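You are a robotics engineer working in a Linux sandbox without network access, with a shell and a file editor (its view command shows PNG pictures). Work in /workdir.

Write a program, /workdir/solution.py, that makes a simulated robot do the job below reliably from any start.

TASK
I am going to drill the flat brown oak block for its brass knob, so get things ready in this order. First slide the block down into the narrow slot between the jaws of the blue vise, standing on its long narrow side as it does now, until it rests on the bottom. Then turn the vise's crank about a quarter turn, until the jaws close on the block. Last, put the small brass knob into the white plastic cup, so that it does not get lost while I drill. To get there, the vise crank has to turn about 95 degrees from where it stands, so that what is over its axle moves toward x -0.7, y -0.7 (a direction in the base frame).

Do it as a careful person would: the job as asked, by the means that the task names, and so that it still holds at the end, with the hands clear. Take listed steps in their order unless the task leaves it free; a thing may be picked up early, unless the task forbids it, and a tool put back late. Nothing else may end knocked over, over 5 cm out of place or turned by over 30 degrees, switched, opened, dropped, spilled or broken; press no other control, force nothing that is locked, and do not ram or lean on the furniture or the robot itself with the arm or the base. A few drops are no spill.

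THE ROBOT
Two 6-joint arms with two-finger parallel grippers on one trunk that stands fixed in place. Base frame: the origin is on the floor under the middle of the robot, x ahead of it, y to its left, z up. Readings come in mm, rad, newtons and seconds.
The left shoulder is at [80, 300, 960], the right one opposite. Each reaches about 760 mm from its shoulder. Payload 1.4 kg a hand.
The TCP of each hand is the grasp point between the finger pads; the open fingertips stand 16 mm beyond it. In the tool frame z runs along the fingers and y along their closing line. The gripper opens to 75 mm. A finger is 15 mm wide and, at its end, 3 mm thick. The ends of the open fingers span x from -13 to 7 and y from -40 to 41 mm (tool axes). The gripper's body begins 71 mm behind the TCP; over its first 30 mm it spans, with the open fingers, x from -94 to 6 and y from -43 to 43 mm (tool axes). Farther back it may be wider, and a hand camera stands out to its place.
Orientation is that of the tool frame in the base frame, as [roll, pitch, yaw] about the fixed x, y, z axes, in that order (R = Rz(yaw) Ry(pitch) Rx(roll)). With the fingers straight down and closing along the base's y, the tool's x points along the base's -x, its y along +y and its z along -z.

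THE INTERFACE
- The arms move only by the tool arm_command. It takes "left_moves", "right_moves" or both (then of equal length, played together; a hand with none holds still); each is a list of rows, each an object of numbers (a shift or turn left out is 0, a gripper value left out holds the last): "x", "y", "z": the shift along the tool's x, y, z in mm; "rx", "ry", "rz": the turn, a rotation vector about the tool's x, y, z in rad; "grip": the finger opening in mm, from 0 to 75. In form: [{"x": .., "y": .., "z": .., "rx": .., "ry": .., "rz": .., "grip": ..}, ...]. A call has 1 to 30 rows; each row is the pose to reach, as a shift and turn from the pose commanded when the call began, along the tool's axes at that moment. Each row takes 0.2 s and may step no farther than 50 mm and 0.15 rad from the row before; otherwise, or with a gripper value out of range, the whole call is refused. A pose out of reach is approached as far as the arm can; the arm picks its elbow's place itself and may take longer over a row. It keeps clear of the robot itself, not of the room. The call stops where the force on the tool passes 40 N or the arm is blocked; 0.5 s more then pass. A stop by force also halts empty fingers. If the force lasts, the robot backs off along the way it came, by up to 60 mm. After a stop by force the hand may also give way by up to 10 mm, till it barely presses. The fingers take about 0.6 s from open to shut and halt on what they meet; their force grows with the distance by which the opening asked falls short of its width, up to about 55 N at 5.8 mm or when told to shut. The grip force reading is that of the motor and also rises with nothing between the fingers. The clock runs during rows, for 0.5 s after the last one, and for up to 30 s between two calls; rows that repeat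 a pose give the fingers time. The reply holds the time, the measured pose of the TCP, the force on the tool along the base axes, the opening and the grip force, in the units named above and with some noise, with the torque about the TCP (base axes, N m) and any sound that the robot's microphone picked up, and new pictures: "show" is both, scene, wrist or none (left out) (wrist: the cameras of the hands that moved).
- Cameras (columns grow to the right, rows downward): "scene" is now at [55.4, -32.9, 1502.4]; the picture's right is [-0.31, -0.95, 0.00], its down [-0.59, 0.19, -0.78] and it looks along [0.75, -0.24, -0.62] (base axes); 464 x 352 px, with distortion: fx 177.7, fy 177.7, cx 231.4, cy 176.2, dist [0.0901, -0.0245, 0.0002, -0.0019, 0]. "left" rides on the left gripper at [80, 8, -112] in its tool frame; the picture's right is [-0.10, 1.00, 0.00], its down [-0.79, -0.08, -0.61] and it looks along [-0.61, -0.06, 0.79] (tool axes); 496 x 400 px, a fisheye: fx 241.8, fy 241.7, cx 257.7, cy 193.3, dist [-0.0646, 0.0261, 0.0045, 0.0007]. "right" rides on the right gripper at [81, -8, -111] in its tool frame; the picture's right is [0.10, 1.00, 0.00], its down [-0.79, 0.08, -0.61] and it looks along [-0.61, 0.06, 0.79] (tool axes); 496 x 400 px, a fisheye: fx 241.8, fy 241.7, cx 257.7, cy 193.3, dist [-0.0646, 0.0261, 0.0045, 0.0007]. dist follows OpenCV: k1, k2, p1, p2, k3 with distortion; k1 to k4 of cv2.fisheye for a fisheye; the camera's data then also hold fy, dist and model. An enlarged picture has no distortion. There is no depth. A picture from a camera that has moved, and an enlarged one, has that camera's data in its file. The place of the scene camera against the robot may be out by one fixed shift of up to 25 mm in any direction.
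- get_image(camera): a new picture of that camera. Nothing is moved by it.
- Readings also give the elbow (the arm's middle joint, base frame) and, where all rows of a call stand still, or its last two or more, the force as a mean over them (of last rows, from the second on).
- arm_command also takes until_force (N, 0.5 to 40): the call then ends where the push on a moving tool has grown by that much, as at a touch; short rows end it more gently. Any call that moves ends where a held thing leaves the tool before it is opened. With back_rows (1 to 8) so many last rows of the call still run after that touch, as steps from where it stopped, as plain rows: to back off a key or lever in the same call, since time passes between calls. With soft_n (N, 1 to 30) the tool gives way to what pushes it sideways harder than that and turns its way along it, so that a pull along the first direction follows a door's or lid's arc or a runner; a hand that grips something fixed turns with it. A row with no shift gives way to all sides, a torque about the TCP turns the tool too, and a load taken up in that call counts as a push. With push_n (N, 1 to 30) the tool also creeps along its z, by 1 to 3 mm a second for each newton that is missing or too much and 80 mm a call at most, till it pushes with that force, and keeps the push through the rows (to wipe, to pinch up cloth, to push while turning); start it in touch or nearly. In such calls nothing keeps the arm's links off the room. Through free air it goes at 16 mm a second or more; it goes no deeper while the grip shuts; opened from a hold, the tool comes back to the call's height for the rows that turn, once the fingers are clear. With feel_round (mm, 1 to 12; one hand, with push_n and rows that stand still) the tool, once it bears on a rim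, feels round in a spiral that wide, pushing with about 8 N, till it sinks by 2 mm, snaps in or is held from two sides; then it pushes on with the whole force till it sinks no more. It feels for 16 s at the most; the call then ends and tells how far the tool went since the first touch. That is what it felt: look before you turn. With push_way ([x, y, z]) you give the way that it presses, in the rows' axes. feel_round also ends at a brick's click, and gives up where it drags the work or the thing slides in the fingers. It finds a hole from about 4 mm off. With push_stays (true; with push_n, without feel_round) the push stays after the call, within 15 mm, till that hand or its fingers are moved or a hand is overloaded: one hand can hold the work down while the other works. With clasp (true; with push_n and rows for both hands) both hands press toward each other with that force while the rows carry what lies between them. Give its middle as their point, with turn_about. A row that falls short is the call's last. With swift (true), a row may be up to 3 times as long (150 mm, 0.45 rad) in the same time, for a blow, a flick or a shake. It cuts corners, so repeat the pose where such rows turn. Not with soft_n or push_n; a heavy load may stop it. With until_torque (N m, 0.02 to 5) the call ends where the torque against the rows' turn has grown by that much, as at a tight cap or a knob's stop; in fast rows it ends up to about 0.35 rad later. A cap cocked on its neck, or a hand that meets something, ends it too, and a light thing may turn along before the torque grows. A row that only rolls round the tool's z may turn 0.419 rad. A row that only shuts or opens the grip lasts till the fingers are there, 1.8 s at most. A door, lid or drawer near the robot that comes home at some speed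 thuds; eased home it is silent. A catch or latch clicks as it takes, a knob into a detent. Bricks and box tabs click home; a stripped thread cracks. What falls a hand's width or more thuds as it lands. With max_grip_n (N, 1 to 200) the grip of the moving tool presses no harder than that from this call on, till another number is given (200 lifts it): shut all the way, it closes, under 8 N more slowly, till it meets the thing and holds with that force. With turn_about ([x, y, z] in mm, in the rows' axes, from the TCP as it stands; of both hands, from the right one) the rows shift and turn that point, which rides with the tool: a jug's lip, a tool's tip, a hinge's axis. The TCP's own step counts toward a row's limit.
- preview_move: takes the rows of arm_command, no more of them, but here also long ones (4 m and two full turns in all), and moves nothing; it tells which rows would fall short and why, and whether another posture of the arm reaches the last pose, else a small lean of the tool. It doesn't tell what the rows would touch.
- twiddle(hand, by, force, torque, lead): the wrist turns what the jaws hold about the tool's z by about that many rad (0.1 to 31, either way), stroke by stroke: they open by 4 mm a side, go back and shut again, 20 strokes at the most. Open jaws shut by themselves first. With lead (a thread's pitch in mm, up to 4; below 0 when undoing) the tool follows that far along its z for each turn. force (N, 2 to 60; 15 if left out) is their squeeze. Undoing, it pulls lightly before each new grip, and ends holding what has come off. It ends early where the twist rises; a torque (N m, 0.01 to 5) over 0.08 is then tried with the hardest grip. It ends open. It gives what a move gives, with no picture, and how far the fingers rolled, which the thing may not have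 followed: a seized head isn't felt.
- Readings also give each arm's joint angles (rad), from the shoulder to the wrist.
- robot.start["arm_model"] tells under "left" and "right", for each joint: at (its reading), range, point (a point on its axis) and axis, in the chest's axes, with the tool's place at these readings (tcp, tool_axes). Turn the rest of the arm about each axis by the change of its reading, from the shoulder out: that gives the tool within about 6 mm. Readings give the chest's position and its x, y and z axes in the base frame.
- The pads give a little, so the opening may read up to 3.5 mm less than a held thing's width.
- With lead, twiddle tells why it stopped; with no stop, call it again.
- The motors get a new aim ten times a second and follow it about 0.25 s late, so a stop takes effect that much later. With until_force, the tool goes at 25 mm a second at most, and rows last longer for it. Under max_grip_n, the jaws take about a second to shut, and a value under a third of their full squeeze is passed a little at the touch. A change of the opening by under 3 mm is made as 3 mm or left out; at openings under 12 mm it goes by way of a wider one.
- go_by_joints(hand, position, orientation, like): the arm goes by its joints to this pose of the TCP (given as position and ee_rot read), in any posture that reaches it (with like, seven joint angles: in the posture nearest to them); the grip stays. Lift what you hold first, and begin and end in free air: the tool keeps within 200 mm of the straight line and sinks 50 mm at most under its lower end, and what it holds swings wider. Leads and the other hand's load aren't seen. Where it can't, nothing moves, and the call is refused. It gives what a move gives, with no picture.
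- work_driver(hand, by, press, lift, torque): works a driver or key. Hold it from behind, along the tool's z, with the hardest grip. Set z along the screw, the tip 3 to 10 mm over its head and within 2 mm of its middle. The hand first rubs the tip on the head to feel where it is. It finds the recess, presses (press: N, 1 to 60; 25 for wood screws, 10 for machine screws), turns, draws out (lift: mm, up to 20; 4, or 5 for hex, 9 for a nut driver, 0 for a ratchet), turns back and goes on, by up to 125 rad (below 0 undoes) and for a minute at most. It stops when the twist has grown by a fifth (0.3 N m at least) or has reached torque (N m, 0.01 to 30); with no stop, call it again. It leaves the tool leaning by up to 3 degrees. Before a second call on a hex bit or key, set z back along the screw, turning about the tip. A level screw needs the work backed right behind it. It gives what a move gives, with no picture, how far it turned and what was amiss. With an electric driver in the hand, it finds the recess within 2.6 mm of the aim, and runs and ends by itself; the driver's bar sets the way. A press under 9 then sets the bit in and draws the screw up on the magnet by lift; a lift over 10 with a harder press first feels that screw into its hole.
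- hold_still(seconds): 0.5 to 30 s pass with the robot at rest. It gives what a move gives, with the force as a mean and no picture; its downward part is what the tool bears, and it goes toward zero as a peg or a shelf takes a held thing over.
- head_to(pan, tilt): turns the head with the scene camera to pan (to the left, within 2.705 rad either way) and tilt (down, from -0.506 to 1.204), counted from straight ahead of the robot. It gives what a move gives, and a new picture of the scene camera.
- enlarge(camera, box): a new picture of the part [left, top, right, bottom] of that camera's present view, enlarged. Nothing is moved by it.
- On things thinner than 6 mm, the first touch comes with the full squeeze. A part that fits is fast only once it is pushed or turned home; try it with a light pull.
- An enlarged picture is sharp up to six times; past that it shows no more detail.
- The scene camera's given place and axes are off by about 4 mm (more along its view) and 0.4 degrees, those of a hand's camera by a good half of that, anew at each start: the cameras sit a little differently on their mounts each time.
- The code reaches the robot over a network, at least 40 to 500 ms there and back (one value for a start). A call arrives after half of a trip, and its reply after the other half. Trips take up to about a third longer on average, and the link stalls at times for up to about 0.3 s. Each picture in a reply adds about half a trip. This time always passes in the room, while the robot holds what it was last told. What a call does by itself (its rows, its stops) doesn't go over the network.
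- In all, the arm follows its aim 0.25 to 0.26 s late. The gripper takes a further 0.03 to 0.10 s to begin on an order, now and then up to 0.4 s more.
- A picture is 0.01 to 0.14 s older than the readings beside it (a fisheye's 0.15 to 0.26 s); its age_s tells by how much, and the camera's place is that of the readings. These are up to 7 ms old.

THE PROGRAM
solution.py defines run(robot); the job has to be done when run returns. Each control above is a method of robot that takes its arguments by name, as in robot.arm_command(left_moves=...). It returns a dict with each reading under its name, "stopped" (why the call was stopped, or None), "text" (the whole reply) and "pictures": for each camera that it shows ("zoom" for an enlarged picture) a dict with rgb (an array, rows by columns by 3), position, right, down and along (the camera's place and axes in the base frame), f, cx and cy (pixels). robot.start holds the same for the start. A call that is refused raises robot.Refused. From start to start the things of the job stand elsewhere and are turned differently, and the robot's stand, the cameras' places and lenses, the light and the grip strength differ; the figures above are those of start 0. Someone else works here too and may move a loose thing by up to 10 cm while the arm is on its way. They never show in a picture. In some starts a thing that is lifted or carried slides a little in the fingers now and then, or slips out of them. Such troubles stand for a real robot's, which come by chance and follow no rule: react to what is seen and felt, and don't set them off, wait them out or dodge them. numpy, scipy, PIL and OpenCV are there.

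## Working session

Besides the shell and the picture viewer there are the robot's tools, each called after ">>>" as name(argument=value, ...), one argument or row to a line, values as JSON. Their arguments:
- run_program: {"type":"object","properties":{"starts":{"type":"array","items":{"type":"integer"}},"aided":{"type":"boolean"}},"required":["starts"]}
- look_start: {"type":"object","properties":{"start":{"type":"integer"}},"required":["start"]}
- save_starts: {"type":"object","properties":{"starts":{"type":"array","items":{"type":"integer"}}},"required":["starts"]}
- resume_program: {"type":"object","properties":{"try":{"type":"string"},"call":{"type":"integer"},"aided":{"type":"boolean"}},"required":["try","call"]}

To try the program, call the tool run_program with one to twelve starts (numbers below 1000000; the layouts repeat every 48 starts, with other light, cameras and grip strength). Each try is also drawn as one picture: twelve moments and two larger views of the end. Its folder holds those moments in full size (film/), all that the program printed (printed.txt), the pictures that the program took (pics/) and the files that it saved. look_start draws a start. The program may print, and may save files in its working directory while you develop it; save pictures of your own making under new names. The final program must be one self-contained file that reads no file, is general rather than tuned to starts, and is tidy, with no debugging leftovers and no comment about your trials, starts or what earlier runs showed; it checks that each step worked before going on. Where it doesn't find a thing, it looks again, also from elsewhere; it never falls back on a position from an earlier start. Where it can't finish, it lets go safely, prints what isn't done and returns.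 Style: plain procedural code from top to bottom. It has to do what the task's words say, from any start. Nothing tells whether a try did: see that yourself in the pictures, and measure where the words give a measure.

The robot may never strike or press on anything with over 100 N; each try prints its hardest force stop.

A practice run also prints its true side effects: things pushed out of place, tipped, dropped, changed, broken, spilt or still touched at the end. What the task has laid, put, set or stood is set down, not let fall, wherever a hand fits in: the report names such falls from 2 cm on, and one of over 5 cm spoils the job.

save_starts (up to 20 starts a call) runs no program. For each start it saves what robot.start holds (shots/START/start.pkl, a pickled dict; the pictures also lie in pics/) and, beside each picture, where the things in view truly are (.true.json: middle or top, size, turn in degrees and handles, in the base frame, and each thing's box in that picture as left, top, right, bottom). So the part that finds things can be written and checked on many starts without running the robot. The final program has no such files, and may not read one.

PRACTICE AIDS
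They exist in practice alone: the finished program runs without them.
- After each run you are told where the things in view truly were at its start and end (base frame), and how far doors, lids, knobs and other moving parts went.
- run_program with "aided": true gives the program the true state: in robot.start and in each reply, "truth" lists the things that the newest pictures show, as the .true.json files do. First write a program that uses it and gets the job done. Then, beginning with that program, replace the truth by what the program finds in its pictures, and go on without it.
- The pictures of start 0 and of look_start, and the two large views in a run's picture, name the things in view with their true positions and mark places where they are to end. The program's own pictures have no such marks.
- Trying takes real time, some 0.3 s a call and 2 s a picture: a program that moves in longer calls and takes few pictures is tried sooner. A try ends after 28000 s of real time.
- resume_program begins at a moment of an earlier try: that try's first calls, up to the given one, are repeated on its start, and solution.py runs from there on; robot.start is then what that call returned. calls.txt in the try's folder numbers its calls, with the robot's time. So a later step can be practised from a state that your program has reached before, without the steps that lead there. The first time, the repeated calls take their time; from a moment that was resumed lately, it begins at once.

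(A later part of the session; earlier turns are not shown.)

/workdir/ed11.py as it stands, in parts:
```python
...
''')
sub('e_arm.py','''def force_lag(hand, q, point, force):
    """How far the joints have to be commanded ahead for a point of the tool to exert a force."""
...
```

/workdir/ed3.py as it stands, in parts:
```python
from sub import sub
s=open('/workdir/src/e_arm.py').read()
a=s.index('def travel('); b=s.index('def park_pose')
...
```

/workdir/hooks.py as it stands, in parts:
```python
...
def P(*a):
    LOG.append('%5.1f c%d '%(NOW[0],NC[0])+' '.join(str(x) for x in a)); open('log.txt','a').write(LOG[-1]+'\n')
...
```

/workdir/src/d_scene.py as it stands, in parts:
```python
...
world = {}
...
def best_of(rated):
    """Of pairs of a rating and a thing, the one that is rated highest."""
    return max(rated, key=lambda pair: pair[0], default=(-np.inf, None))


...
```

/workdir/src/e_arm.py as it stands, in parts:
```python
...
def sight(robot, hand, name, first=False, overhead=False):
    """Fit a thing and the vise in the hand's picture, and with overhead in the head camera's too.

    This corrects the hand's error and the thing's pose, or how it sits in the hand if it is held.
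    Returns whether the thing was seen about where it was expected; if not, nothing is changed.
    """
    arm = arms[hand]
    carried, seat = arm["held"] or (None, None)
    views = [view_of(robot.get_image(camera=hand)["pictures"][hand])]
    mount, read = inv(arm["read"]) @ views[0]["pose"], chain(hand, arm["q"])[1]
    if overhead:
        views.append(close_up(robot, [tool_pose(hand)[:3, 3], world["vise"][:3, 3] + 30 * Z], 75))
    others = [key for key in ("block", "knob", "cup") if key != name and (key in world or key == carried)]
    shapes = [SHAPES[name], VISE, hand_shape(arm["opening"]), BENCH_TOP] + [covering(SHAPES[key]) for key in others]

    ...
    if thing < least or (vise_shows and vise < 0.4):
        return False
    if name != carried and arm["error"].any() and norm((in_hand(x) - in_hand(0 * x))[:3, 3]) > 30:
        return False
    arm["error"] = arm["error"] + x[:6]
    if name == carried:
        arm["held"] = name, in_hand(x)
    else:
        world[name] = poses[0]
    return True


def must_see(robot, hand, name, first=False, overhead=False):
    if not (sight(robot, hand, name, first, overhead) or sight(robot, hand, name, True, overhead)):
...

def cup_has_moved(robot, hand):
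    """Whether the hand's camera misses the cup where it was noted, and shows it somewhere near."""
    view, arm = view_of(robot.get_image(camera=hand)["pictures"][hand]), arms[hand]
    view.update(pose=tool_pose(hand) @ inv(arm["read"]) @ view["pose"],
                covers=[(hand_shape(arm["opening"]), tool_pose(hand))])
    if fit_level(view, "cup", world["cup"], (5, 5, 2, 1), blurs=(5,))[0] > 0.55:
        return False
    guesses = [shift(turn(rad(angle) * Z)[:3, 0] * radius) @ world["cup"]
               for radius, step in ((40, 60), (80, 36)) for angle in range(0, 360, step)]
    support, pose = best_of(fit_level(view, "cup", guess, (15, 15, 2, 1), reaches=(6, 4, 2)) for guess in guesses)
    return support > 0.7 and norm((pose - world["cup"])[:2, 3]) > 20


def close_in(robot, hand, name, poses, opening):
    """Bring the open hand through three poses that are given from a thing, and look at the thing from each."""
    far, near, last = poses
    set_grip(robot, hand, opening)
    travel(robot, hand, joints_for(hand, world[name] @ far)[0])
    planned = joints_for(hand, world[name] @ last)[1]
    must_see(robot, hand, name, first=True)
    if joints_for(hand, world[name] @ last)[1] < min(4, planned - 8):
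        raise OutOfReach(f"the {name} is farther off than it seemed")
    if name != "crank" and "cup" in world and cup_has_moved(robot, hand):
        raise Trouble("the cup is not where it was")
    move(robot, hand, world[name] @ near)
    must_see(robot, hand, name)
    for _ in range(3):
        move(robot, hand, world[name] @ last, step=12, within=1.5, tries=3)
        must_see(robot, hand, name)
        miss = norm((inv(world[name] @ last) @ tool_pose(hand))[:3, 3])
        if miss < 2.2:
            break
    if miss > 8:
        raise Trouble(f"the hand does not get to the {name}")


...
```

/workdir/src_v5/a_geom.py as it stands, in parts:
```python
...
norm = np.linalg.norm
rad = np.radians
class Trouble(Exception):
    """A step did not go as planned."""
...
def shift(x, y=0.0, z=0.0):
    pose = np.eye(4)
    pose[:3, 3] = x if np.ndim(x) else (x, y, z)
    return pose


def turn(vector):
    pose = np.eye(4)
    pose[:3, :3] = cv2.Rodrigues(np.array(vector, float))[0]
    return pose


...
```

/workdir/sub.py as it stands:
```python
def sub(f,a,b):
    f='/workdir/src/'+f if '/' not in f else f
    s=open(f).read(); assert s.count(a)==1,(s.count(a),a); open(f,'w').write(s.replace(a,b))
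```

>>> run_program(
  starts=[117,70,83,105,109,122,125,131],
  aided=true,
)

```text
start 117: the program ran to its end; ended at 192 s after 164 calls; force stops 0; side effects: none; picture: runs/077_start117/film.png
truly, at the start (base frame, mm): oak block middle [627.0, -134.0, 917.0], turned -132.0 degrees; vise jaws top [767.0, 40.0, 958.0], turned -135.0 degrees; vise crank middle [660.0, 146.0, 960.0], turned to 0.0 degrees (shut 0.0, open 360.0); cabinet knob middle [485.0, -262.0, 893.0], turned -172.0 degrees; oil measuring cup middle [711.0, -221.0, 930.0], turned 76.0 degrees; drive sprocket middle [497.0, -394.0, 886.0], turned 45.0 degrees; drive sprocket middle [398.0, -493.0, 886.0], turned 45.0 degrees; valve cover middle [547.0, -585.0, 902.0], turned 45.0 degrees; rag cabinet top drawer middle [667.0, -313.0, 713.0], slid to -0.0 (shut 0.0, open 392.0); vise jaw middle [735.0, 71.0, 968.0], slid to 0.0 (shut 0.0, open 42.0)
truly, at the end (base frame, mm): oak block middle [770.0, 42.0, 995.0], turned -135.0 degrees; vise crank middle [640.0, 124.0, 926.0], turned to 96.7 degrees (shut 0.0, open 360.0); cabinet knob middle [746.0, -271.0, 897.0], turned -172.0 degrees; oil measuring cup middle [738.0, -272.0, 930.0], turned 75.0 degrees; drive sprocket middle [398.0, -493.0, 886.0], turned 45.0 degrees; drive sprocket middle [497.0, -394.0, 886.0], turned 45.0 degrees; valve cover middle [547.0, -585.0, 902.0], turned 45.0 degrees; washer heat dial middle [34.0, -713.0, 800.0], turned to -0.0 degrees (shut 0.0, open 80.0)
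truly, parts that move: vise crank turns from 0 (shut) to 360 (open) degrees: 0 at the start, -0.1 to 96.8 on the way, 96.7 at the end; rag cabinet top drawer slides from 0 (shut) to 392 (open) mm: -0 at the start, -0 to -0 on the way, -0 at the end; vise jaw slides from 0 (shut) to 42 (open) mm: 0 at the start, 0 to 1.3 on the way, 1.3 at the end; washer heat dial turns from 0 (shut) to 80 (open) degrees: -0 at the start, -0 to -0 on the way, -0 at the end; rag cabinet second drawer slides from 0 (shut) to 392 (open) mm: 0 at the start, 0 to 0 on the way, 0 at the end; spray bottle trigger turns from 0 (shut) to 20 (open) degrees: -0 at the start, -0 to -0 on the way, -0 at the end; hand cleaner pump slides from 0 (shut) to 15 (open) mm: -0 at the start, -0 to -0 on the way, -0 at the end
Done.
t 191 calls 164

start 70: the program ran to its end; ended at 229 s after 179 calls; force stops 0; side effects: none; picture: runs/077_start70/film.png
truly, at the start (base frame, mm): oak block middle [596.0, -139.0, 917.0], turned 45.0 degrees; vise jaws top [696.0, -31.0, 958.0], turned -135.0 degrees; vise crank middle [589.0, 75.0, 960.0], turned to 0.0 degrees (shut 0.0, open 360.0); cabinet knob middle [521.0, -316.0, 893.0], turned -102.0 degrees; oil measuring cup middle [616.0, -244.0, 930.0], turned 95.0 degrees; drive sprocket middle [462.0, -429.0, 886.0], turned 45.0 degrees; drive sprocket middle [363.0, -528.0, 886.0], turned 45.0 degrees; rag cabinet top drawer middle [596.0, -384.0, 713.0], slid to -0.0 (shut 0.0, open 392.0); valve cover middle [511.0, -620.0, 902.0], turned 45.0 degrees; vise jaw middle [664.0, 0.0, 968.0], slid to 0.0 (shut 0.0, open 42.0)
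truly, at the end (base frame, mm): oak block middle [700.0, -31.0, 995.0], turned 46.0 degrees; vise crank middle [569.0, 54.0, 926.0], turned to 97.0 degrees (shut 0.0, open 360.0); cabinet knob middle [630.0, -308.0, 897.0], turned -101.0 degrees; oil measuring cup middle [622.0, -303.0, 930.0], turned 95.0 degrees; drive sprocket middle [363.0, -528.0, 886.0], turned 45.0 degrees; drive sprocket middle [462.0, -429.0, 886.0], turned 45.0 degrees; valve cover middle [511.0, -620.0, 902.0], turned 45.0 degrees
truly, parts that move: vise crank turns from 0 (shut) to 360 (open) degrees: 0 at the start, -0.1 to 97 on the way, 97 at the end; rag cabinet top drawer slides from 0 (shut) to 392 (open) mm: -0 at the start, -0 to -0 on the way, -0 at the end; vise jaw slides from 0 (shut) to 42 (open) mm: 0 at the start, 0 to 1.2 on the way, 1.2 at the end; spray bottle trigger turns from 0 (shut) to 20 (open) degrees: -0 at the start, -0 to -0 on the way, -0 at the end; rag cabinet second drawer slides from 0 (shut) to 392 (open) mm: 0 at the start, 0 to 0 on the way, 0 at the end
Trouble: the cup is not where it was
Done.
t 227 calls 179

start 83: the program ran to its end; ended at 185 s after 162 calls; force stops 0; side effects: none; picture: runs/077_start83/film.png
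truly, at the start (base frame, mm): oak block middle [585.0, -153.0, 917.0], turned 28.0 degrees; vise jaws top [731.0, 4.0, 958.0], turned -135.0 degrees; vise crank middle [625.0, 111.0, 960.0], turned to 0.0 degrees (shut 0.0, open 360.0); cabinet knob middle [501.0, -325.0, 893.0], turned -162.0 degrees; oil measuring cup middle [732.0, -264.0, 930.0], turned 25.0 degrees; drive sprocket middle [455.0, -436.0, 886.0], turned 45.0 degrees; drive sprocket middle [356.0, -535.0, 886.0], turned 45.0 degrees; rag cabinet top drawer middle [631.0, -349.0, 713.0], slid to -0.0 (shut 0.0, open 392.0); valve cover middle [505.0, -626.0, 902.0], turned 45.0 degrees; vise jaw middle [700.0, 36.0, 968.0], slid to 0.0 (shut 0.0, open 42.0)
truly, at the end (base frame, mm): oak block middle [736.0, 5.0, 995.0], turned 47.0 degrees; vise crank middle [605.0, 89.0, 926.0], turned to 97.2 degrees (shut 0.0, open 360.0); cabinet knob middle [748.0, -259.0, 897.0], turned 174.0 degrees; oil measuring cup middle [732.0, -264.0, 930.0], turned 25.0 degrees; drive sprocket middle [356.0, -535.0, 886.0], turned 45.0 degrees; drive sprocket middle [455.0, -436.0, 886.0], turned 45.0 degrees; valve cover middle [505.0, -626.0, 902.0], turned 45.0 degrees; washer heat dial middle [-1.0, -748.0, 800.0], turned to -0.0 degrees (shut 0.0, open 80.0)
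truly, parts that move: vise crank turns from 0 (shut) to 360 (open) degrees: 0 at the start, -0.3 to 97.2 on the way, 97.2 at the end; rag cabinet top drawer slides from 0 (shut) to 392 (open) mm: -0 at the start, -0 to -0 on the way, -0 at the end; vise jaw slides from 0 (shut) to 42 (open) mm: 0 at the start, 0 to 1.2 on the way, 1.2 at the end; spray bottle trigger turns from 0 (shut) to 20 (open) degrees: -0 at the start, -0 to -0 on the way, -0 at the end; rag cabinet second drawer slides from 0 (shut) to 392 (open) mm: 0 at the start, 0 to 0 on the way, 0 at the end; hand cleaner pump slides from 0 (shut) to 15 (open) mm: -0 at the start, -0 to -0 on the way, -0 at the end; washer heat dial turns from 0 (shut) to 80 (open) degrees: -0 at the start, -0 to -0 on the way, -0 at the end
 29.1 c33 SLIP block 3.3 s after grip [  32.6 -214.2   -5.7] yaw -44.5 tilt 2.2 | true [  25.5 -221.   -41. ] yaw -39 tilt 0
Trouble: the block has slipped out of the fingers
Done.
t 184 calls 162  29.1 c33 STOP row 7 (right hand): the held thing left the tool; the comman; 127.6 c116 STOP row 4 (left hand): the arm was blocked (hand on something o

start 105: the program ran to its end; ended at 163 s after 145 calls; force stops 0; side effects: none; picture: runs/077_start105/film.png
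truly, at the start (base frame, mm): oak block middle [630.0, -124.0, 917.0], turned 5.0 degrees; vise jaws top [731.0, 4.0, 958.0], turned -135.0 degrees; vise crank middle [625.0, 111.0, 960.0], turned to 0.0 degrees (shut 0.0, open 360.0); cabinet knob middle [566.0, -303.0, 893.0], turned 139.0 degrees; oil measuring cup middle [739.0, -220.0, 930.0], turned 46.0 degrees; drive sprocket middle [482.0, -409.0, 886.0], turned 45.0 degrees; drive sprocket middle [383.0, -508.0, 886.0], turned 45.0 degrees; rag cabinet top drawer middle [631.0, -349.0, 713.0], slid to -0.0 (shut 0.0, open 392.0); valve cover middle [532.0, -600.0, 902.0], turned 45.0 degrees; vise jaw middle [700.0, 36.0, 968.0], slid to 0.0 (shut 0.0, open 42.0)
truly, at the end (base frame, mm): oak block middle [735.0, 4.0, 995.0], turned 46.0 degrees; vise crank middle [605.0, 89.0, 926.0], turned to 97.6 degrees (shut 0.0, open 360.0); cabinet knob middle [744.0, -226.0, 897.0], turned 149.0 degrees; oil measuring cup middle [751.0, -218.0, 930.0], turned 48.0 degrees; drive sprocket middle [383.0, -508.0, 886.0], turned 45.0 degrees; drive sprocket middle [482.0, -409.0, 886.0], turned 45.0 degrees; valve cover middle [532.0, -600.0, 902.0], turned 45.0 degrees; washer heat dial middle [-1.0, -748.0, 800.0], turned to -0.0 degrees (shut 0.0, open 80.0)
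truly, parts that move: vise crank turns from 0 (shut) to 360 (open) degrees: 0 at the start, 0 to 97.6 on the way, 97.6 at the end; rag cabinet top drawer slides from 0 (shut) to 392 (open) mm: -0 at the start, -0 to -0 on the way, -0 at the end; vise jaw slides from 0 (shut) to 42 (open) mm: 0 at the start, 0 to 1.4 on the way, 1.4 at the end; washer heat dial turns from 0 (shut) to 80 (open) degrees: -0 at the start, -0 to -0 on the way, -0 at the end; spray bottle trigger turns from 0 (shut) to 20 (open) degrees: -0 at the start, -0 to -0 on the way, -0 at the end; rag cabinet second drawer slides from 0 (shut) to 392 (open) mm: 0 at the start, 0 to 0 on the way, 0 at the end; hand cleaner pump slides from 0 (shut) to 15 (open) mm: -0 at the start, -0 to -0 on the way, -0 at the end
Done.
t 159 calls 145

start 109: the program ran to its end; ended at 188 s after 176 calls; force stops 0; side effects: none; picture: runs/077_start109/film.png
truly, at the start (base frame, mm): oak block middle [513.0, -233.0, 917.0], turned -131.0 degrees; vise jaws top [696.0, -31.0, 958.0], turned -135.0 degrees; vise crank middle [589.0, 75.0, 960.0], turned to 0.0 degrees (shut 0.0, open 360.0); oil measuring cup middle [664.0, -267.0, 930.0], turned 87.0 degrees; drive sprocket middle [424.0, -467.0, 886.0], turned 45.0 degrees; drive sprocket middle [325.0, -566.0, 886.0], turned 45.0 degrees; rag cabinet top drawer middle [596.0, -384.0, 713.0], slid to -0.0 (shut 0.0, open 392.0); valve cover middle [474.0, -658.0, 902.0], turned 45.0 degrees; vise jaw middle [664.0, 0.0, 968.0], slid to 0.0 (shut 0.0, open 42.0)
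truly, at the end (base frame, mm): oak block middle [699.0, -32.0, 995.0], turned -134.0 degrees; vise crank middle [569.0, 53.0, 927.0], turned to 96.7 degrees (shut 0.0, open 360.0); cabinet knob middle [675.0, -260.0, 897.0], turned 24.0 degrees; oil measuring cup middle [666.0, -262.0, 930.0], turned 88.0 degrees; drive sprocket middle [325.0, -566.0, 886.0], turned 45.0 degrees; drive sprocket middle [424.0, -467.0, 886.0], turned 45.0 degrees; valve cover middle [474.0, -658.0, 902.0], turned 45.0 degrees
truly, parts that move: vise crank turns from 0 (shut) to 360 (open) degrees: 0 at the start, -0.2 to 96.7 on the way, 96.7 at the end; rag cabinet top drawer slides from 0 (shut) to 392 (open) mm: -0 at the start, -0 to -0 on the way, -0 at the end; vise jaw slides from 0 (shut) to 42 (open) mm: 0 at the start, 0 to 1.2 on the way, 1.2 at the end; rag cabinet second drawer slides from 0 (shut) to 392 (open) mm: 0 at the start, 0 to 0 on the way, 0 at the end; spray bottle trigger turns from 0 (shut) to 20 (open) degrees: -0 at the start, -0 to -0 on the way, -0 at the end
Done.
t 187 calls 176

start 122: the program ran to its end; ended at 282 s after 182 calls; force stops 0; side effects: none; picture: runs/077_start122/film.png
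truly, at the start (base frame, mm): oak block middle [574.0, -56.0, 917.0], turned -81.0 degrees; vise jaws top [564.0, 270.0, 958.0], turned -90.0 degrees; vise crank middle [413.0, 270.0, 960.0], turned to 0.0 degrees (shut 0.0, open 360.0); cabinet knob middle [571.0, -201.0, 893.0], turned -32.0 degrees; oil measuring cup middle [726.0, -144.0, 930.0], turned -142.0 degrees; vise jaw middle [519.0, 270.0, 968.0], slid to 0.0 (shut 0.0, open 42.0); drive sprocket middle [680.0, -314.0, 886.0], turned 90.0 degrees; drive sprocket middle [680.0, -454.0, 886.0], turned 90.0 degrees; sponge middle [734.0, 321.0, 896.0]
truly, at the end (base frame, mm): oak block middle [564.0, 269.0, 995.0], turned -94.0 degrees; vise crank middle [415.0, 240.0, 926.0], turned to 98.4 degrees (shut 0.0, open 360.0); cabinet knob middle [738.0, -141.0, 897.0], turned -54.0 degrees; oil measuring cup middle [732.0, -143.0, 930.0], turned -143.0 degrees; vise jaw middle [521.0, 270.0, 968.0], slid to 1.3 (shut 0.0, open 42.0)
truly, parts that move: vise crank turns from 0 (shut) to 360 (open) degrees: 0 at the start, -0.5 to 99 on the way, 98.4 at the end; vise jaw slides from 0 (shut) to 42 (open) mm: 0 at the start, 0 to 1.3 on the way, 1.3 at the end; rag cabinet top drawer slides from 0 (shut) to 392 (open) mm: -0 at the start, -0 to -0 on the way, -0 at the end; spray bottle trigger turns from 0 (shut) to 20 (open) degrees: -0 at the start, -0 to -0 on the way, -0 at the end
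Done.
t 279 calls 182

start 125: the program ran to its end; ended at 202 s after 166 calls; force stops 0; side effects: none; picture: runs/077_start125/film.png
truly, at the start (base frame, mm): oak block middle [605.0, -143.0, 917.0], turned -115.0 degrees; vise jaws top [731.0, 4.0, 958.0], turned -135.0 degrees; vise crank middle [625.0, 111.0, 960.0], turned to 0.0 degrees (shut 0.0, open 360.0); cabinet knob middle [561.0, -301.0, 893.0], turned -110.0 degrees; oil measuring cup middle [704.0, -302.0, 930.0], turned -115.0 degrees; drive sprocket middle [468.0, -423.0, 886.0], turned 45.0 degrees; drive sprocket middle [369.0, -522.0, 886.0], turned 45.0 degrees; rag cabinet top drawer middle [631.0, -349.0, 713.0], slid to -0.0 (shut 0.0, open 392.0); valve cover middle [518.0, -614.0, 902.0], turned 45.0 degrees; vise jaw middle [700.0, 36.0, 968.0], slid to 0.0 (shut 0.0, open 42.0)
truly, at the end (base frame, mm): oak block middle [736.0, 2.0, 995.0], turned -134.0 degrees; vise crank middle [605.0, 89.0, 926.0], turned to 97.2 degrees (shut 0.0, open 360.0); cabinet knob middle [718.0, -302.0, 897.0], turned -103.0 degrees; oil measuring cup middle [705.0, -302.0, 930.0], turned -116.0 degrees; drive sprocket middle [369.0, -522.0, 886.0], turned 45.0 degrees; drive sprocket middle [468.0, -423.0, 886.0], turned 45.0 degrees; valve cover middle [518.0, -614.0, 902.0], turned 45.0 degrees; washer heat dial middle [-1.0, -748.0, 800.0], turned to -0.0 degrees (shut 0.0, open 80.0)
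truly, parts that move: vise crank turns from 0 (shut) to 360 (open) degrees: 0 at the start, 0 to 97.2 on the way, 97.2 at the end; rag cabinet top drawer slides from 0 (shut) to 392 (open) mm: -0 at the start, -0 to -0 on the way, -0 at the end; vise jaw slides from 0 (shut) to 42 (open) mm: 0 at the start, 0 to 1.2 on the way, 1.2 at the end; washer heat dial turns from 0 (shut) to 80 (open) degrees: -0 at the start, -0 to -0 on the way, -0 at the end; spray bottle trigger turns from 0 (shut) to 20 (open) degrees: -0 at the start, -0 to -0 on the way, -0 at the end; rag cabinet second drawer slides from 0 (shut) to 392 (open) mm: 0 at the start, 0 to 0 on the way, 0 at the end; hand cleaner pump slides from 0 (shut) to 15 (open) mm: -0 at the start, -0 to -0 on the way, -0 at the end
Done.
t 201 calls 166

start 131: the program ran to its end; ended at 194 s after 169 calls; force stops 0; side effects: none; picture: runs/077_start131/film.png
truly, at the start (base frame, mm): oak block middle [585.0, -153.0, 917.0], turned 28.0 degrees; vise jaws top [731.0, 4.0, 958.0], turned -135.0 degrees; vise crank middle [625.0, 111.0, 960.0], turned to 0.0 degrees (shut 0.0, open 360.0); cabinet knob middle [501.0, -325.0, 893.0], turned -162.0 degrees; oil measuring cup middle [732.0, -264.0, 930.0], turned 25.0 degrees; drive sprocket middle [455.0, -436.0, 886.0], turned 45.0 degrees; drive sprocket middle [356.0, -535.0, 886.0], turned 45.0 degrees; rag cabinet top drawer middle [631.0, -349.0, 713.0], slid to -0.0 (shut 0.0, open 392.0); valve cover middle [505.0, -626.0, 902.0], turned 45.0 degrees; vise jaw middle [700.0, 36.0, 968.0], slid to 0.0 (shut 0.0, open 42.0)
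truly, at the end (base frame, mm): oak block middle [733.0, 4.0, 995.0], turned 47.0 degrees; vise crank middle [605.0, 89.0, 927.0], turned to 96.7 degrees (shut 0.0, open 360.0); cabinet knob middle [750.0, -263.0, 897.0], turned -146.0 degrees; oil measuring cup middle [733.0, -264.0, 930.0], turned 25.0 degrees; drive sprocket middle [356.0, -535.0, 886.0], turned 45.0 degrees; drive sprocket middle [455.0, -436.0, 886.0], turned 45.0 degrees; valve cover middle [505.0, -626.0, 902.0], turned 45.0 degrees; washer heat dial middle [-1.0, -748.0, 800.0], turned to -0.0 degrees (shut 0.0, open 80.0)
truly, parts that move: vise crank turns from 0 (shut) to 360 (open) degrees: 0 at the start, -0.3 to 96.8 on the way, 96.7 at the end; rag cabinet top drawer slides from 0 (shut) to 392 (open) mm: -0 at the start, -0 to -0 on the way, -0 at the end; vise jaw slides from 0 (shut) to 42 (open) mm: 0 at the start, 0 to 1.3 on the way, 1.3 at the end; washer heat dial turns from 0 (shut) to 80 (open) degrees: -0 at the start, -0 to -0 on the way, -0 at the end; spray bottle trigger turns from 0 (shut) to 20 (open) degrees: -0 at the start, -0 to -0 on the way, -0 at the end; rag cabinet second drawer slides from 0 (shut) to 392 (open) mm: 0 at the start, 0 to 0 on the way, 0 at the end; hand cleaner pump slides from 0 (shut) to 15 (open) mm: -0 at the start, -0 to -0 on the way, -0 at the end
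Done.
t 192 calls 169
```

```bash
cd /workdir; for d in runs/077_*; do echo == $d; grep -E "CUPCHECK|find cup" $d/log.txt | sed 's/  */ /g; s/\[ /[/g; s/\. / /g; s/\.\]/]/g' | cut -c1-150; done
```

```text
== runs/077_start105
 7.8 c11 find cup True [162.5 -154.4 -28.1] | true [164 -153.2 -28 ]
 20.6 c20 CUPCHECK 0 False first 0.91 best 0.91 from last [-2.9 -1.6] off [0 0] cup in tool [69 -103 257] cpu 0.1
 20.6 c21 CUPCHECK 1 True first 0.42 best 0.91 from last [-3.4 -1.5] off [-85.9 25.9] cup in tool [69 -103 257] cpu 0.5
 20.6 c22 CUPCHECK 2 True first 0.19 best 0.89 from last [-2.2 -1.7] off [-30.7 -80.4] cup in tool [69 -103 257] cpu 0.6
120.0 c104 find cup True [162.6 -154.3 -28.2] | true [164 -153.2 -28 ]
127.5 c110 CUPCHECK 0 False first 0.63 best 0.63 from last [-3.9 -2 ] off [0 0] cup in tool [-136 85 173] cpu 0.1
127.5 c111 CUPCHECK 1 False first 0.01 best 0.68 from last [-6.2 -2.5] off [-44.9 -53.7] cup in tool [-136 85 173] cpu 0.6
127.5 c112 CUPCHECK 2 False first 0.00 best 0.68 from last [-5.8 -2.4] off [-73.6 -56 ] cup in tool [-136 85 173] cpu 0.6
158.7 c138 find cup True [169.5 -145.1 -27.7] | true [171.1 -143.3 -28 ]
== runs/077_start109
 7.4 c11 find cup True [142.9 -189.7 -28.3] | true [144.2 -189.4 -28 ]
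 18.3 c23 CUPCHECK 0 False first 0.99 best 0.99 from last [-3.2 -6.1] off [0 0] cup in tool [-32 -146 139] cpu 0.1
 18.3 c24 CUPCHECK 1 False first 0.98 best 0.98 from last [-3.2 -6.2] off [14.6 -48 ] cup in tool [-32 -146 139] cpu 0.1
 18.3 c25 CUPCHECK 2 True first 0.37 best 0.98 from last [-3.5 -6.1] off [47.5 51.7] cup in tool [-32 -146 139] cpu 0.6
 46.0 c52 find cup True [143.4 -189.5 -28.6] | true [144.2 -189.4 -28 ]
 57.2 c63 CUPCHECK 0 False first 0.72 best 0.72 from last [-1.8 -1.7] off [0 0] cup in tool [36 -26 282] cpu 0.1
 57.2 c64 CUPCHECK 1 True first 0.40 best 0.75 from last [-11 -0.3] off [68.1 46.7] cup in tool [36 -26 282] cpu 0.5
 57.2 c65 CUPCHECK 2 True first 0.14 best 0.85 from last [-11.1 -0.4] off [-21.8 -68.8] cup in tool [36 -26 282] cpu 0.5
153.7 c144 find cup True [143.5 -189.4 -28.7] | true [144.2 -189.4 -28 ]
160.7 c150 CUPCHECK 0 False first 0.96 best 0.96 from last [-2.8 -2.1] off [0 0] cup in tool [-109 7 146] cpu 0.0
160.7 c151 CUPCHECK 1 True first 0.02 best 0.95 from last [-3 -2.1] off [66.9 -40.9] cup in tool [-109 7 146] cpu 0.4
160.7 c152 CUPCHECK 2 False first 0.95 best 0.95 from last [-5.3 -2.2] off [-42.8 25.3] cup in tool [-109 7 146] cpu 0.1
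186.9 c174 find cup True [141.7 -184.3 -28.6] | true [142.1 -184.4 -28 ]
== runs/077_start117
 7.8 c11 find cup True [142.6 -226.2 -27 ] | true [145 -223.6 -28 ]
 18.3 c19 CUPCHECK 0 False first 0.97 best 0.97 from last [0.2 -0.9] off [0 0] cup in tool [32 -125 91] cpu 0.1
 18.3 c20 CUPCHECK 1 True first 0.12 best 0.97 from last [0.2 -1 ] off [-28.2 -76.8] cup in tool [32 -125 91] cpu 0.5
 18.3 c21 CUPCHECK 2 True first 0.08 best 0.98 from last [0.1 -1 ] off [36.3 52.1] cup in tool [32 -125 91] cpu 0.6
 45.4 c42 find cup True [197.8 -243 -27 ] | true [200.1 -240.6 -28 ]
 57.6 c52 CUPCHECK 0 False first 0.88 best 0.88 from last [-1.9 0.7] off [0 0] cup in tool [49 -148 228] cpu 0.1
 57.6 c53 CUPCHECK 1 True first 0.30 best 0.92 from last [-2 0.7] off [-32.3 -48.7] cup in tool [49 -148 228] cpu 0.6
 57.6 c54 CUPCHECK 2 False first 0.69 best 0.69 from last [12.2 -3.9] off [42.8 -37 ] cup in tool [49 -148 228] cpu 0.1
156.0 c132 find cup True [198.3 -242.8 -27.1] | true [200.1 -240.6 -28 ]
163.6 c138 CUPCHECK 0 False first 0.98 best 0.98 from last [-1.6 -0 ] off [0 0] cup in tool [-198 5 200] cpu 0.0
163.6 c139 CUPCHECK 1 False first 0.94 best 0.94 from last [-8.8 -0.4] off [-44 1.7] cup in tool [-198 5 200] cpu 0.0
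163.6 c140 CUPCHECK 2 True first 0.31 best 0.97 from last [-1 0.1] off [82.5 -38.9] cup in tool [-198 5 200] cpu 0.3
191.2 c162 find cup True [198.3 -242.8 -27.2] | true [200.1 -240.6 -28 ]
== runs/077_start122
 9.5 c11 find cup True [165.3 -411.4 -32.3] | true [162 -414 -28]
 26.3 c20 CUPCHECK 0 False first 0.99 best 0.99 from last [-1.1 -0.5] off [0 0] cup in tool [57 -180 75] cpu 0.1
 26.3 c21 CUPCHECK 1 True first 0.00 best 0.99 from last [-1 -0.5] off [-6.7 -80.2] cup in tool [57 -180 75] cpu 0.4
 26.3 c22 CUPCHECK 2 True first 0.04 best 0.99 from last [-0.6 -0.3] off [70.1 -34.1] cup in tool [57 -180 75] cpu 0.5
 60.0 c43 find cup True [165.4 -411.3 -32.3] | true [162 -414 -28]
 73.5 c51 CUPCHECK 0 False first 0.82 best 0.82 from last [-3.9 -2.9] off [0 0] cup in tool [70 -192 114] cpu 0.1
 73.5 c52 CUPCHECK 1 True first 0.12 best 0.83 from last [-4.4 -3 ] off [31.5 63.5] cup in tool [70 -192 114] cpu 0.5
 73.5 c53 CUPCHECK 2 True first 0.47 best 0.83 from last [-4.8 -3.1] off [-86.3 -17.6] cup in tool [70 -192 114] cpu 0.5
223.4 c143 find cup True [165.4 -411.3 -32.3] | true [162 -414 -28]
234.5 c149 CUPCHECK 0 False first 0.98 best 0.98 from last [-3.7 -2.9] off [0 0] cup in tool [-138 12 177] cpu 0.1
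234.5 c150 CUPCHECK 1 False first 0.96 best 0.96 from last [-2.4 -2.3] off [-0.4 54.2] cup in tool [-138 12 177] cpu 0.0
234.5 c151 CUPCHECK 2 False first 0.98 best 0.98 from last [-4.9 -3.5] off [-1.7 -44.8] cup in tool [-138 12 177] cpu 0.0
278.6 c180 find cup True [171.1 -409.8 -32.2] | true [168 -413 -28]
== runs/077_start125
 8.1 c11 find cup True [194.4 -238.3 -26.2] | true [197.3 -235.9 -28 ]
 19.0 c19 CUPCHECK 0 False first 1.00 best 1.00 from last [-2.6 -0.5] off [0 0] cup in tool [102 -183 16] cpu 0.1
 19.0 c20 CUPCHECK 1 True first 0.14 best 1.00 from last [-25.2 -2.3] off [-59.1 39.8] cup in tool [102 -183 16] cpu 0.6
 19.0 c21 CUPCHECK 2 True first 0.14 best 1.00 from last [-11.4 -1.2] off [57.6 33.2] cup in tool [102 -183 16] cpu 0.5
 47.3 c42 find cup True [194.4 -238.3 -26.2] | true [197.3 -235.9 -28 ]
 59.2 c51 CUPCHECK 0 False first 0.96 best 0.96 from last [-1.2 -0.2] off [0 0] cup in tool [50 -155 214] cpu 0.1
 59.2 c52 CUPCHECK 1 True first 0.39 best 0.98 from last [-1.3 -0.2] off [73.5 12.5] cup in tool [50 -155 214] cpu 0.5
 59.2 c53 CUPCHECK 2 True first 0.33 best 0.95 from last [-0.3 -0.6] off [65.5 -20.6] cup in tool [50 -155 214] cpu 0.6
165.0 c134 find cup True [194.5 -238.2 -26.3] | true [197.3 -235.9 -28 ]
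172.9 c140 CUPCHECK 0 False first 0.98 best 0.98 from last [-2.1 -0.8] off [0 0] cup in tool [-109 8 143] cpu 0.1
172.9 c141 CUPCHECK 1 False first 0.94 best 0.94 from last [1.3 -0.7] off [44.5 -36.4] cup in tool [-109 8 143] cpu 0.0
172.9 c142 CUPCHECK 2 True first 0.00 best 0.97 from last [-2.4 -0.8] off [-6 -83.3] cup in tool [-109 8 143] cpu 0.5
201.2 c164 find cup True [195.4 -237 -26.1] | true [198 -235.2 -28 ]
== runs/077_start131
 7.8 c11 find cup True [188.3 -191.1 -25.7] | true [190.2 -189.2 -28 ]
 18.4 c19 CUPCHECK 0 False first 0.99 best 0.99 from last [0.7 0.1] off [0 0] cup in tool [-9 -174 145] cpu 0.1
 18.4 c20 CUPCHECK 1 False first 0.97 best 0.97 from last [3 -0] off [39.5 53.3] cup in tool [-9 -174 145] cpu 0.1
 18.4 c21 CUPCHECK 2 True first 0.05 best 0.99 from last [0.4 0.1] off [-31.1 -53.4] cup in tool [-9 -174 145] cpu 0.5
 46.7 c46 find cup True [188.2 -191.1 -25.7] | true [190.2 -189.2 -28 ]
 58.2 c55 CUPCHECK 0 False first 0.74 best 0.74 from last [-1.1 -0 ] off [0 0] cup in tool [44 -92 265] cpu 0.0
 58.2 c56 CUPCHECK 1 True first 0.47 best 0.76 from last [0.3 -0.2] off [77.8 -32.5] cup in tool [44 -92 265] cpu 0.5
 58.2 c57 CUPCHECK 2 True first 0.13 best 0.73 from last [-0.8 -0.2] off [-22.9 -39.2] cup in tool [44 -92 265] cpu 0.5
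151.9 c129 find cup True [188.3 -191.1 -25.7] | true [190.2 -189.2 -28 ]
159.0 c135 CUPCHECK 0 False first 0.66 best 0.66 from last [-0.4 -1.1] off [0 0] cup in tool [-198 67 184] cpu 0.1
159.0 c136 CUPCHECK 1 False first 0.66 best 0.66 from last [-6.9 -1.8] off [-15.4 -39 ] cup in tool [-198 67 184] cpu 0.1
159.0 c137 CUPCHECK 2 False first 0.27 best 0.70 from last [1.2 -1.1] off [-4.7 43.9] cup in tool [-198 67 184] cpu 0.4
192.1 c166 find cup True [189 -190.4 -25.9] | true [190.9 -188.5 -28 ]
== runs/077_start70
 8.3 c11 find cup True [93.1 -207.7 -27 ] | true [94 -207 -28]
 20.5 c19 CUPCHECK 0 True first 0.16 best 0.99 from last [3.4 -59 ] off [0 0] cup in tool [79 -90 82] cpu 0.7
 20.5 c20 CUPCHECK 1 True first 0.22 best 0.99 from last [1.7 -59 ] off [73.1 -41.2] cup in tool [79 -90 82] cpu 0.6
 20.5 c21 CUPCHECK 2 True first 0.13 best 0.99 from last [1.3 -59 ] off [-32.4 79 ] cup in tool [79 -90 82] cpu 0.7
 32.0 c27 find cup True [138.8 -245.9 -26.9] | true [140 -245.9 -28 ]
 42.8 c35 CUPCHECK 0 False first 0.99 best 0.99 from last [0.2 -0.4] off [0 0] cup in tool [101 -132 54] cpu 0.0
 42.8 c36 CUPCHECK 1 False first 0.99 best 0.99 from last [-7.8 -0.7] off [-35.7 22 ] cup in tool [101 -132 54] cpu 0.0
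 42.8 c37 CUPCHECK 2 True first 0.00 best 0.99 from last [-0.7 -0.5] off [-50.3 -61.7] cup in tool [101 -132 54] cpu 0.4
 73.4 c60 find cup True [138.8 -245.9 -26.9] | true [140 -245.9 -28 ]
 86.4 c69 CUPCHECK 0 False first 0.91 best 0.91 from last [-1.7 -0.6] off [0 0] cup in tool [51 -136 152] cpu 0.1
 86.4 c70 CUPCHECK 1 True first 0.05 best 0.92 from last [-1.8 -0.5] off [65.1 27.7] cup in tool [51 -136 152] cpu 0.5
 86.4 c71 CUPCHECK 2 True first 0.52 best 0.91 from last [-1.6 -0.6] off [70.8 -22.3] cup in tool [51 -136 152] cpu 0.6
188.7 c145 find cup True [138.8 -245.9 -26.8] | true [140 -245.9 -28 ]
196.6 c151 CUPCHECK 0 False first 0.91 best 0.91 from last [-1.5 -2.1] off [0 0] cup in tool [-62 24 139] cpu 0.0
196.6 c152 CUPCHECK 1 True first 0.00 best 0.91 from last [-2 -2.2] off [13 83.4] cup in tool [-62 24 139] cpu 0.5
196.6 c153 CUPCHECK 2 True first 0.28 best 0.91 from last [-1.2 -2.2] off [99.1 -4 ] cup in tool [-62 24 139] cpu 0.4
226.8 c176 find cup True [139.3 -245.4 -27.1] | true [140 -244.5 -28 ]
== runs/077_start83
 7.3 c11 find cup True [189.4 -189.6 -28.9] | true [190.2 -189.2 -28 ]
 17.2 c19 CUPCHECK 0 False first 0.95 best 0.95 from last [-2.4 -0.7] off [0 0] cup in tool [-27 -171 153] cpu 0.1
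 17.2 c20 CUPCHECK 1 False first 0.93 best 0.93 from last [-5.8 -0.3] off [-48.7 34.4] cup in tool [-27 -171 153] cpu 0.1
 17.2 c21 CUPCHECK 2 False first 0.94 best 0.94 from last [-4.4 -0.7] off [-33.6 -35.8] cup in tool [-27 -171 153] cpu 0.1
 38.4 c39 find cup True [188.9 -189.8 -28.7] | true [190.2 -189.2 -28 ]
 49.2 c48 CUPCHECK 0 False first 0.69 best 0.69 from last [-4.8 -1.7] off [0 0] cup in tool [44 -106 276] cpu 0.1
 49.2 c49 CUPCHECK 1 False first 0.13 best 0.69 from last [-3.8 -1.9] off [-9.4 -49.3] cup in tool [44 -106 276] cpu 0.5
 49.2 c50 CUPCHECK 2 False first 0.35 best 0.68 from last [-5.9 -1.7] off [-54.4 2.3] cup in tool [44 -106 276] cpu 0.6
149.4 c129 find cup True [189.3 -189.6 -28.9] | true [190.2 -189.2 -28 ]
156.3 c135 CUPCHECK 0 False first 0.69 best 0.69 from last [2.1 -1.3] off [0 0] cup in tool [-199 79 181] cpu 0.1
156.3 c136 CUPCHECK 1 False first 0.00 best 0.68 from last [2.9 -1.2] off [-26.8 74 ] cup in tool [-199 79 181] cpu 0.4
156.3 c137 CUPCHECK 2 True first 0.00 best 0.72 from last [2.8 -1.5] off [-19.8 -37 ] cup in tool [-199 79 181] cpu 0.5
184.0 c159 find cup True [189.4 -189.2 -28.8] | true [190.2 -189.2 -28 ]
```

```bash
cd /workdir && python3 - <<'E'
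from sub import sub
s=open('src/e_arm.py').read()
a=s.index('def cup_has_moved'); b=s.index('def close_in(robot')
s=s[:a]+'''def watch_cup(view):
    """Raises Trouble if a view shows that the cup has been moved, and notes its new place."""
    last = world["cup"]
    support, pose = fit_level(view, "cup", last, (5, 5, 2, 1), blurs=(5,))
    if support < 0.55:
        guesses = [shift(turn(rad(angle) * Z)[:3, 0] * radius) @ last
                   for radius, step in ((40, 60), (80, 36)) for angle in range(0, 360, step)]
        support, pose = best_of(fit_level(view, "cup", guess, (15, 15, 2, 1), reaches=(6, 4, 2)) for guess in guesses)
    if support > 0.7 and norm((pose - last)[:2, 3]) > 28:
        world["cup"] = pose
        raise Trouble("the cup has been moved")


'''+s[b:]
open('src/e_arm.py','w').write(s)
sub('e_arm.py','''    if name != "crank" and "cup" in world and cup_has_moved(robot, hand):
        raise Trouble("the cup is not where it was")
''','')
sub('e_arm.py','''        world[name] = poses[0]
    return True
''','''        world[name] = poses[0]
    if name in ("block", "knob") and not carried and "cup" in world:
        watch_cup(dict(views[0], pose=cameras[0], covers=[(shapes[2], poses[2])]))
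    return True
''')
sub('e_arm.py','''    Returns whether the thing was seen about where it was expected; if not, nothing is changed.
''','''    Returns whether the thing was seen about where it was expected; if not, nothing is changed.
    On the way to a loose thing it also keeps an eye on the cup.
''')
E
cat > e36.py <<'E'

_wc=watch_cup; _fl=fit_level; FL=[]
def fit_level(*a,**k):
    r=_fl(*a,**k); FL.append(r); return r
def watch_cup(view):
    last=world['cup']; FL.clear(); keep=dict(LAST)
    try: _wc(view)
    finally:
        b=best_of(FL); P('CUPCHECK first %.2f best %.2f'%(FL[0][0],b[0]),'from last',(b[1]-last)[:2,3],'n',len(FL)); LAST.update(keep)
E
./build.sh e36.py; awk 'length>120{print FILENAME": "FNR}' src/*.py
```

```text
1741 solution.py
```

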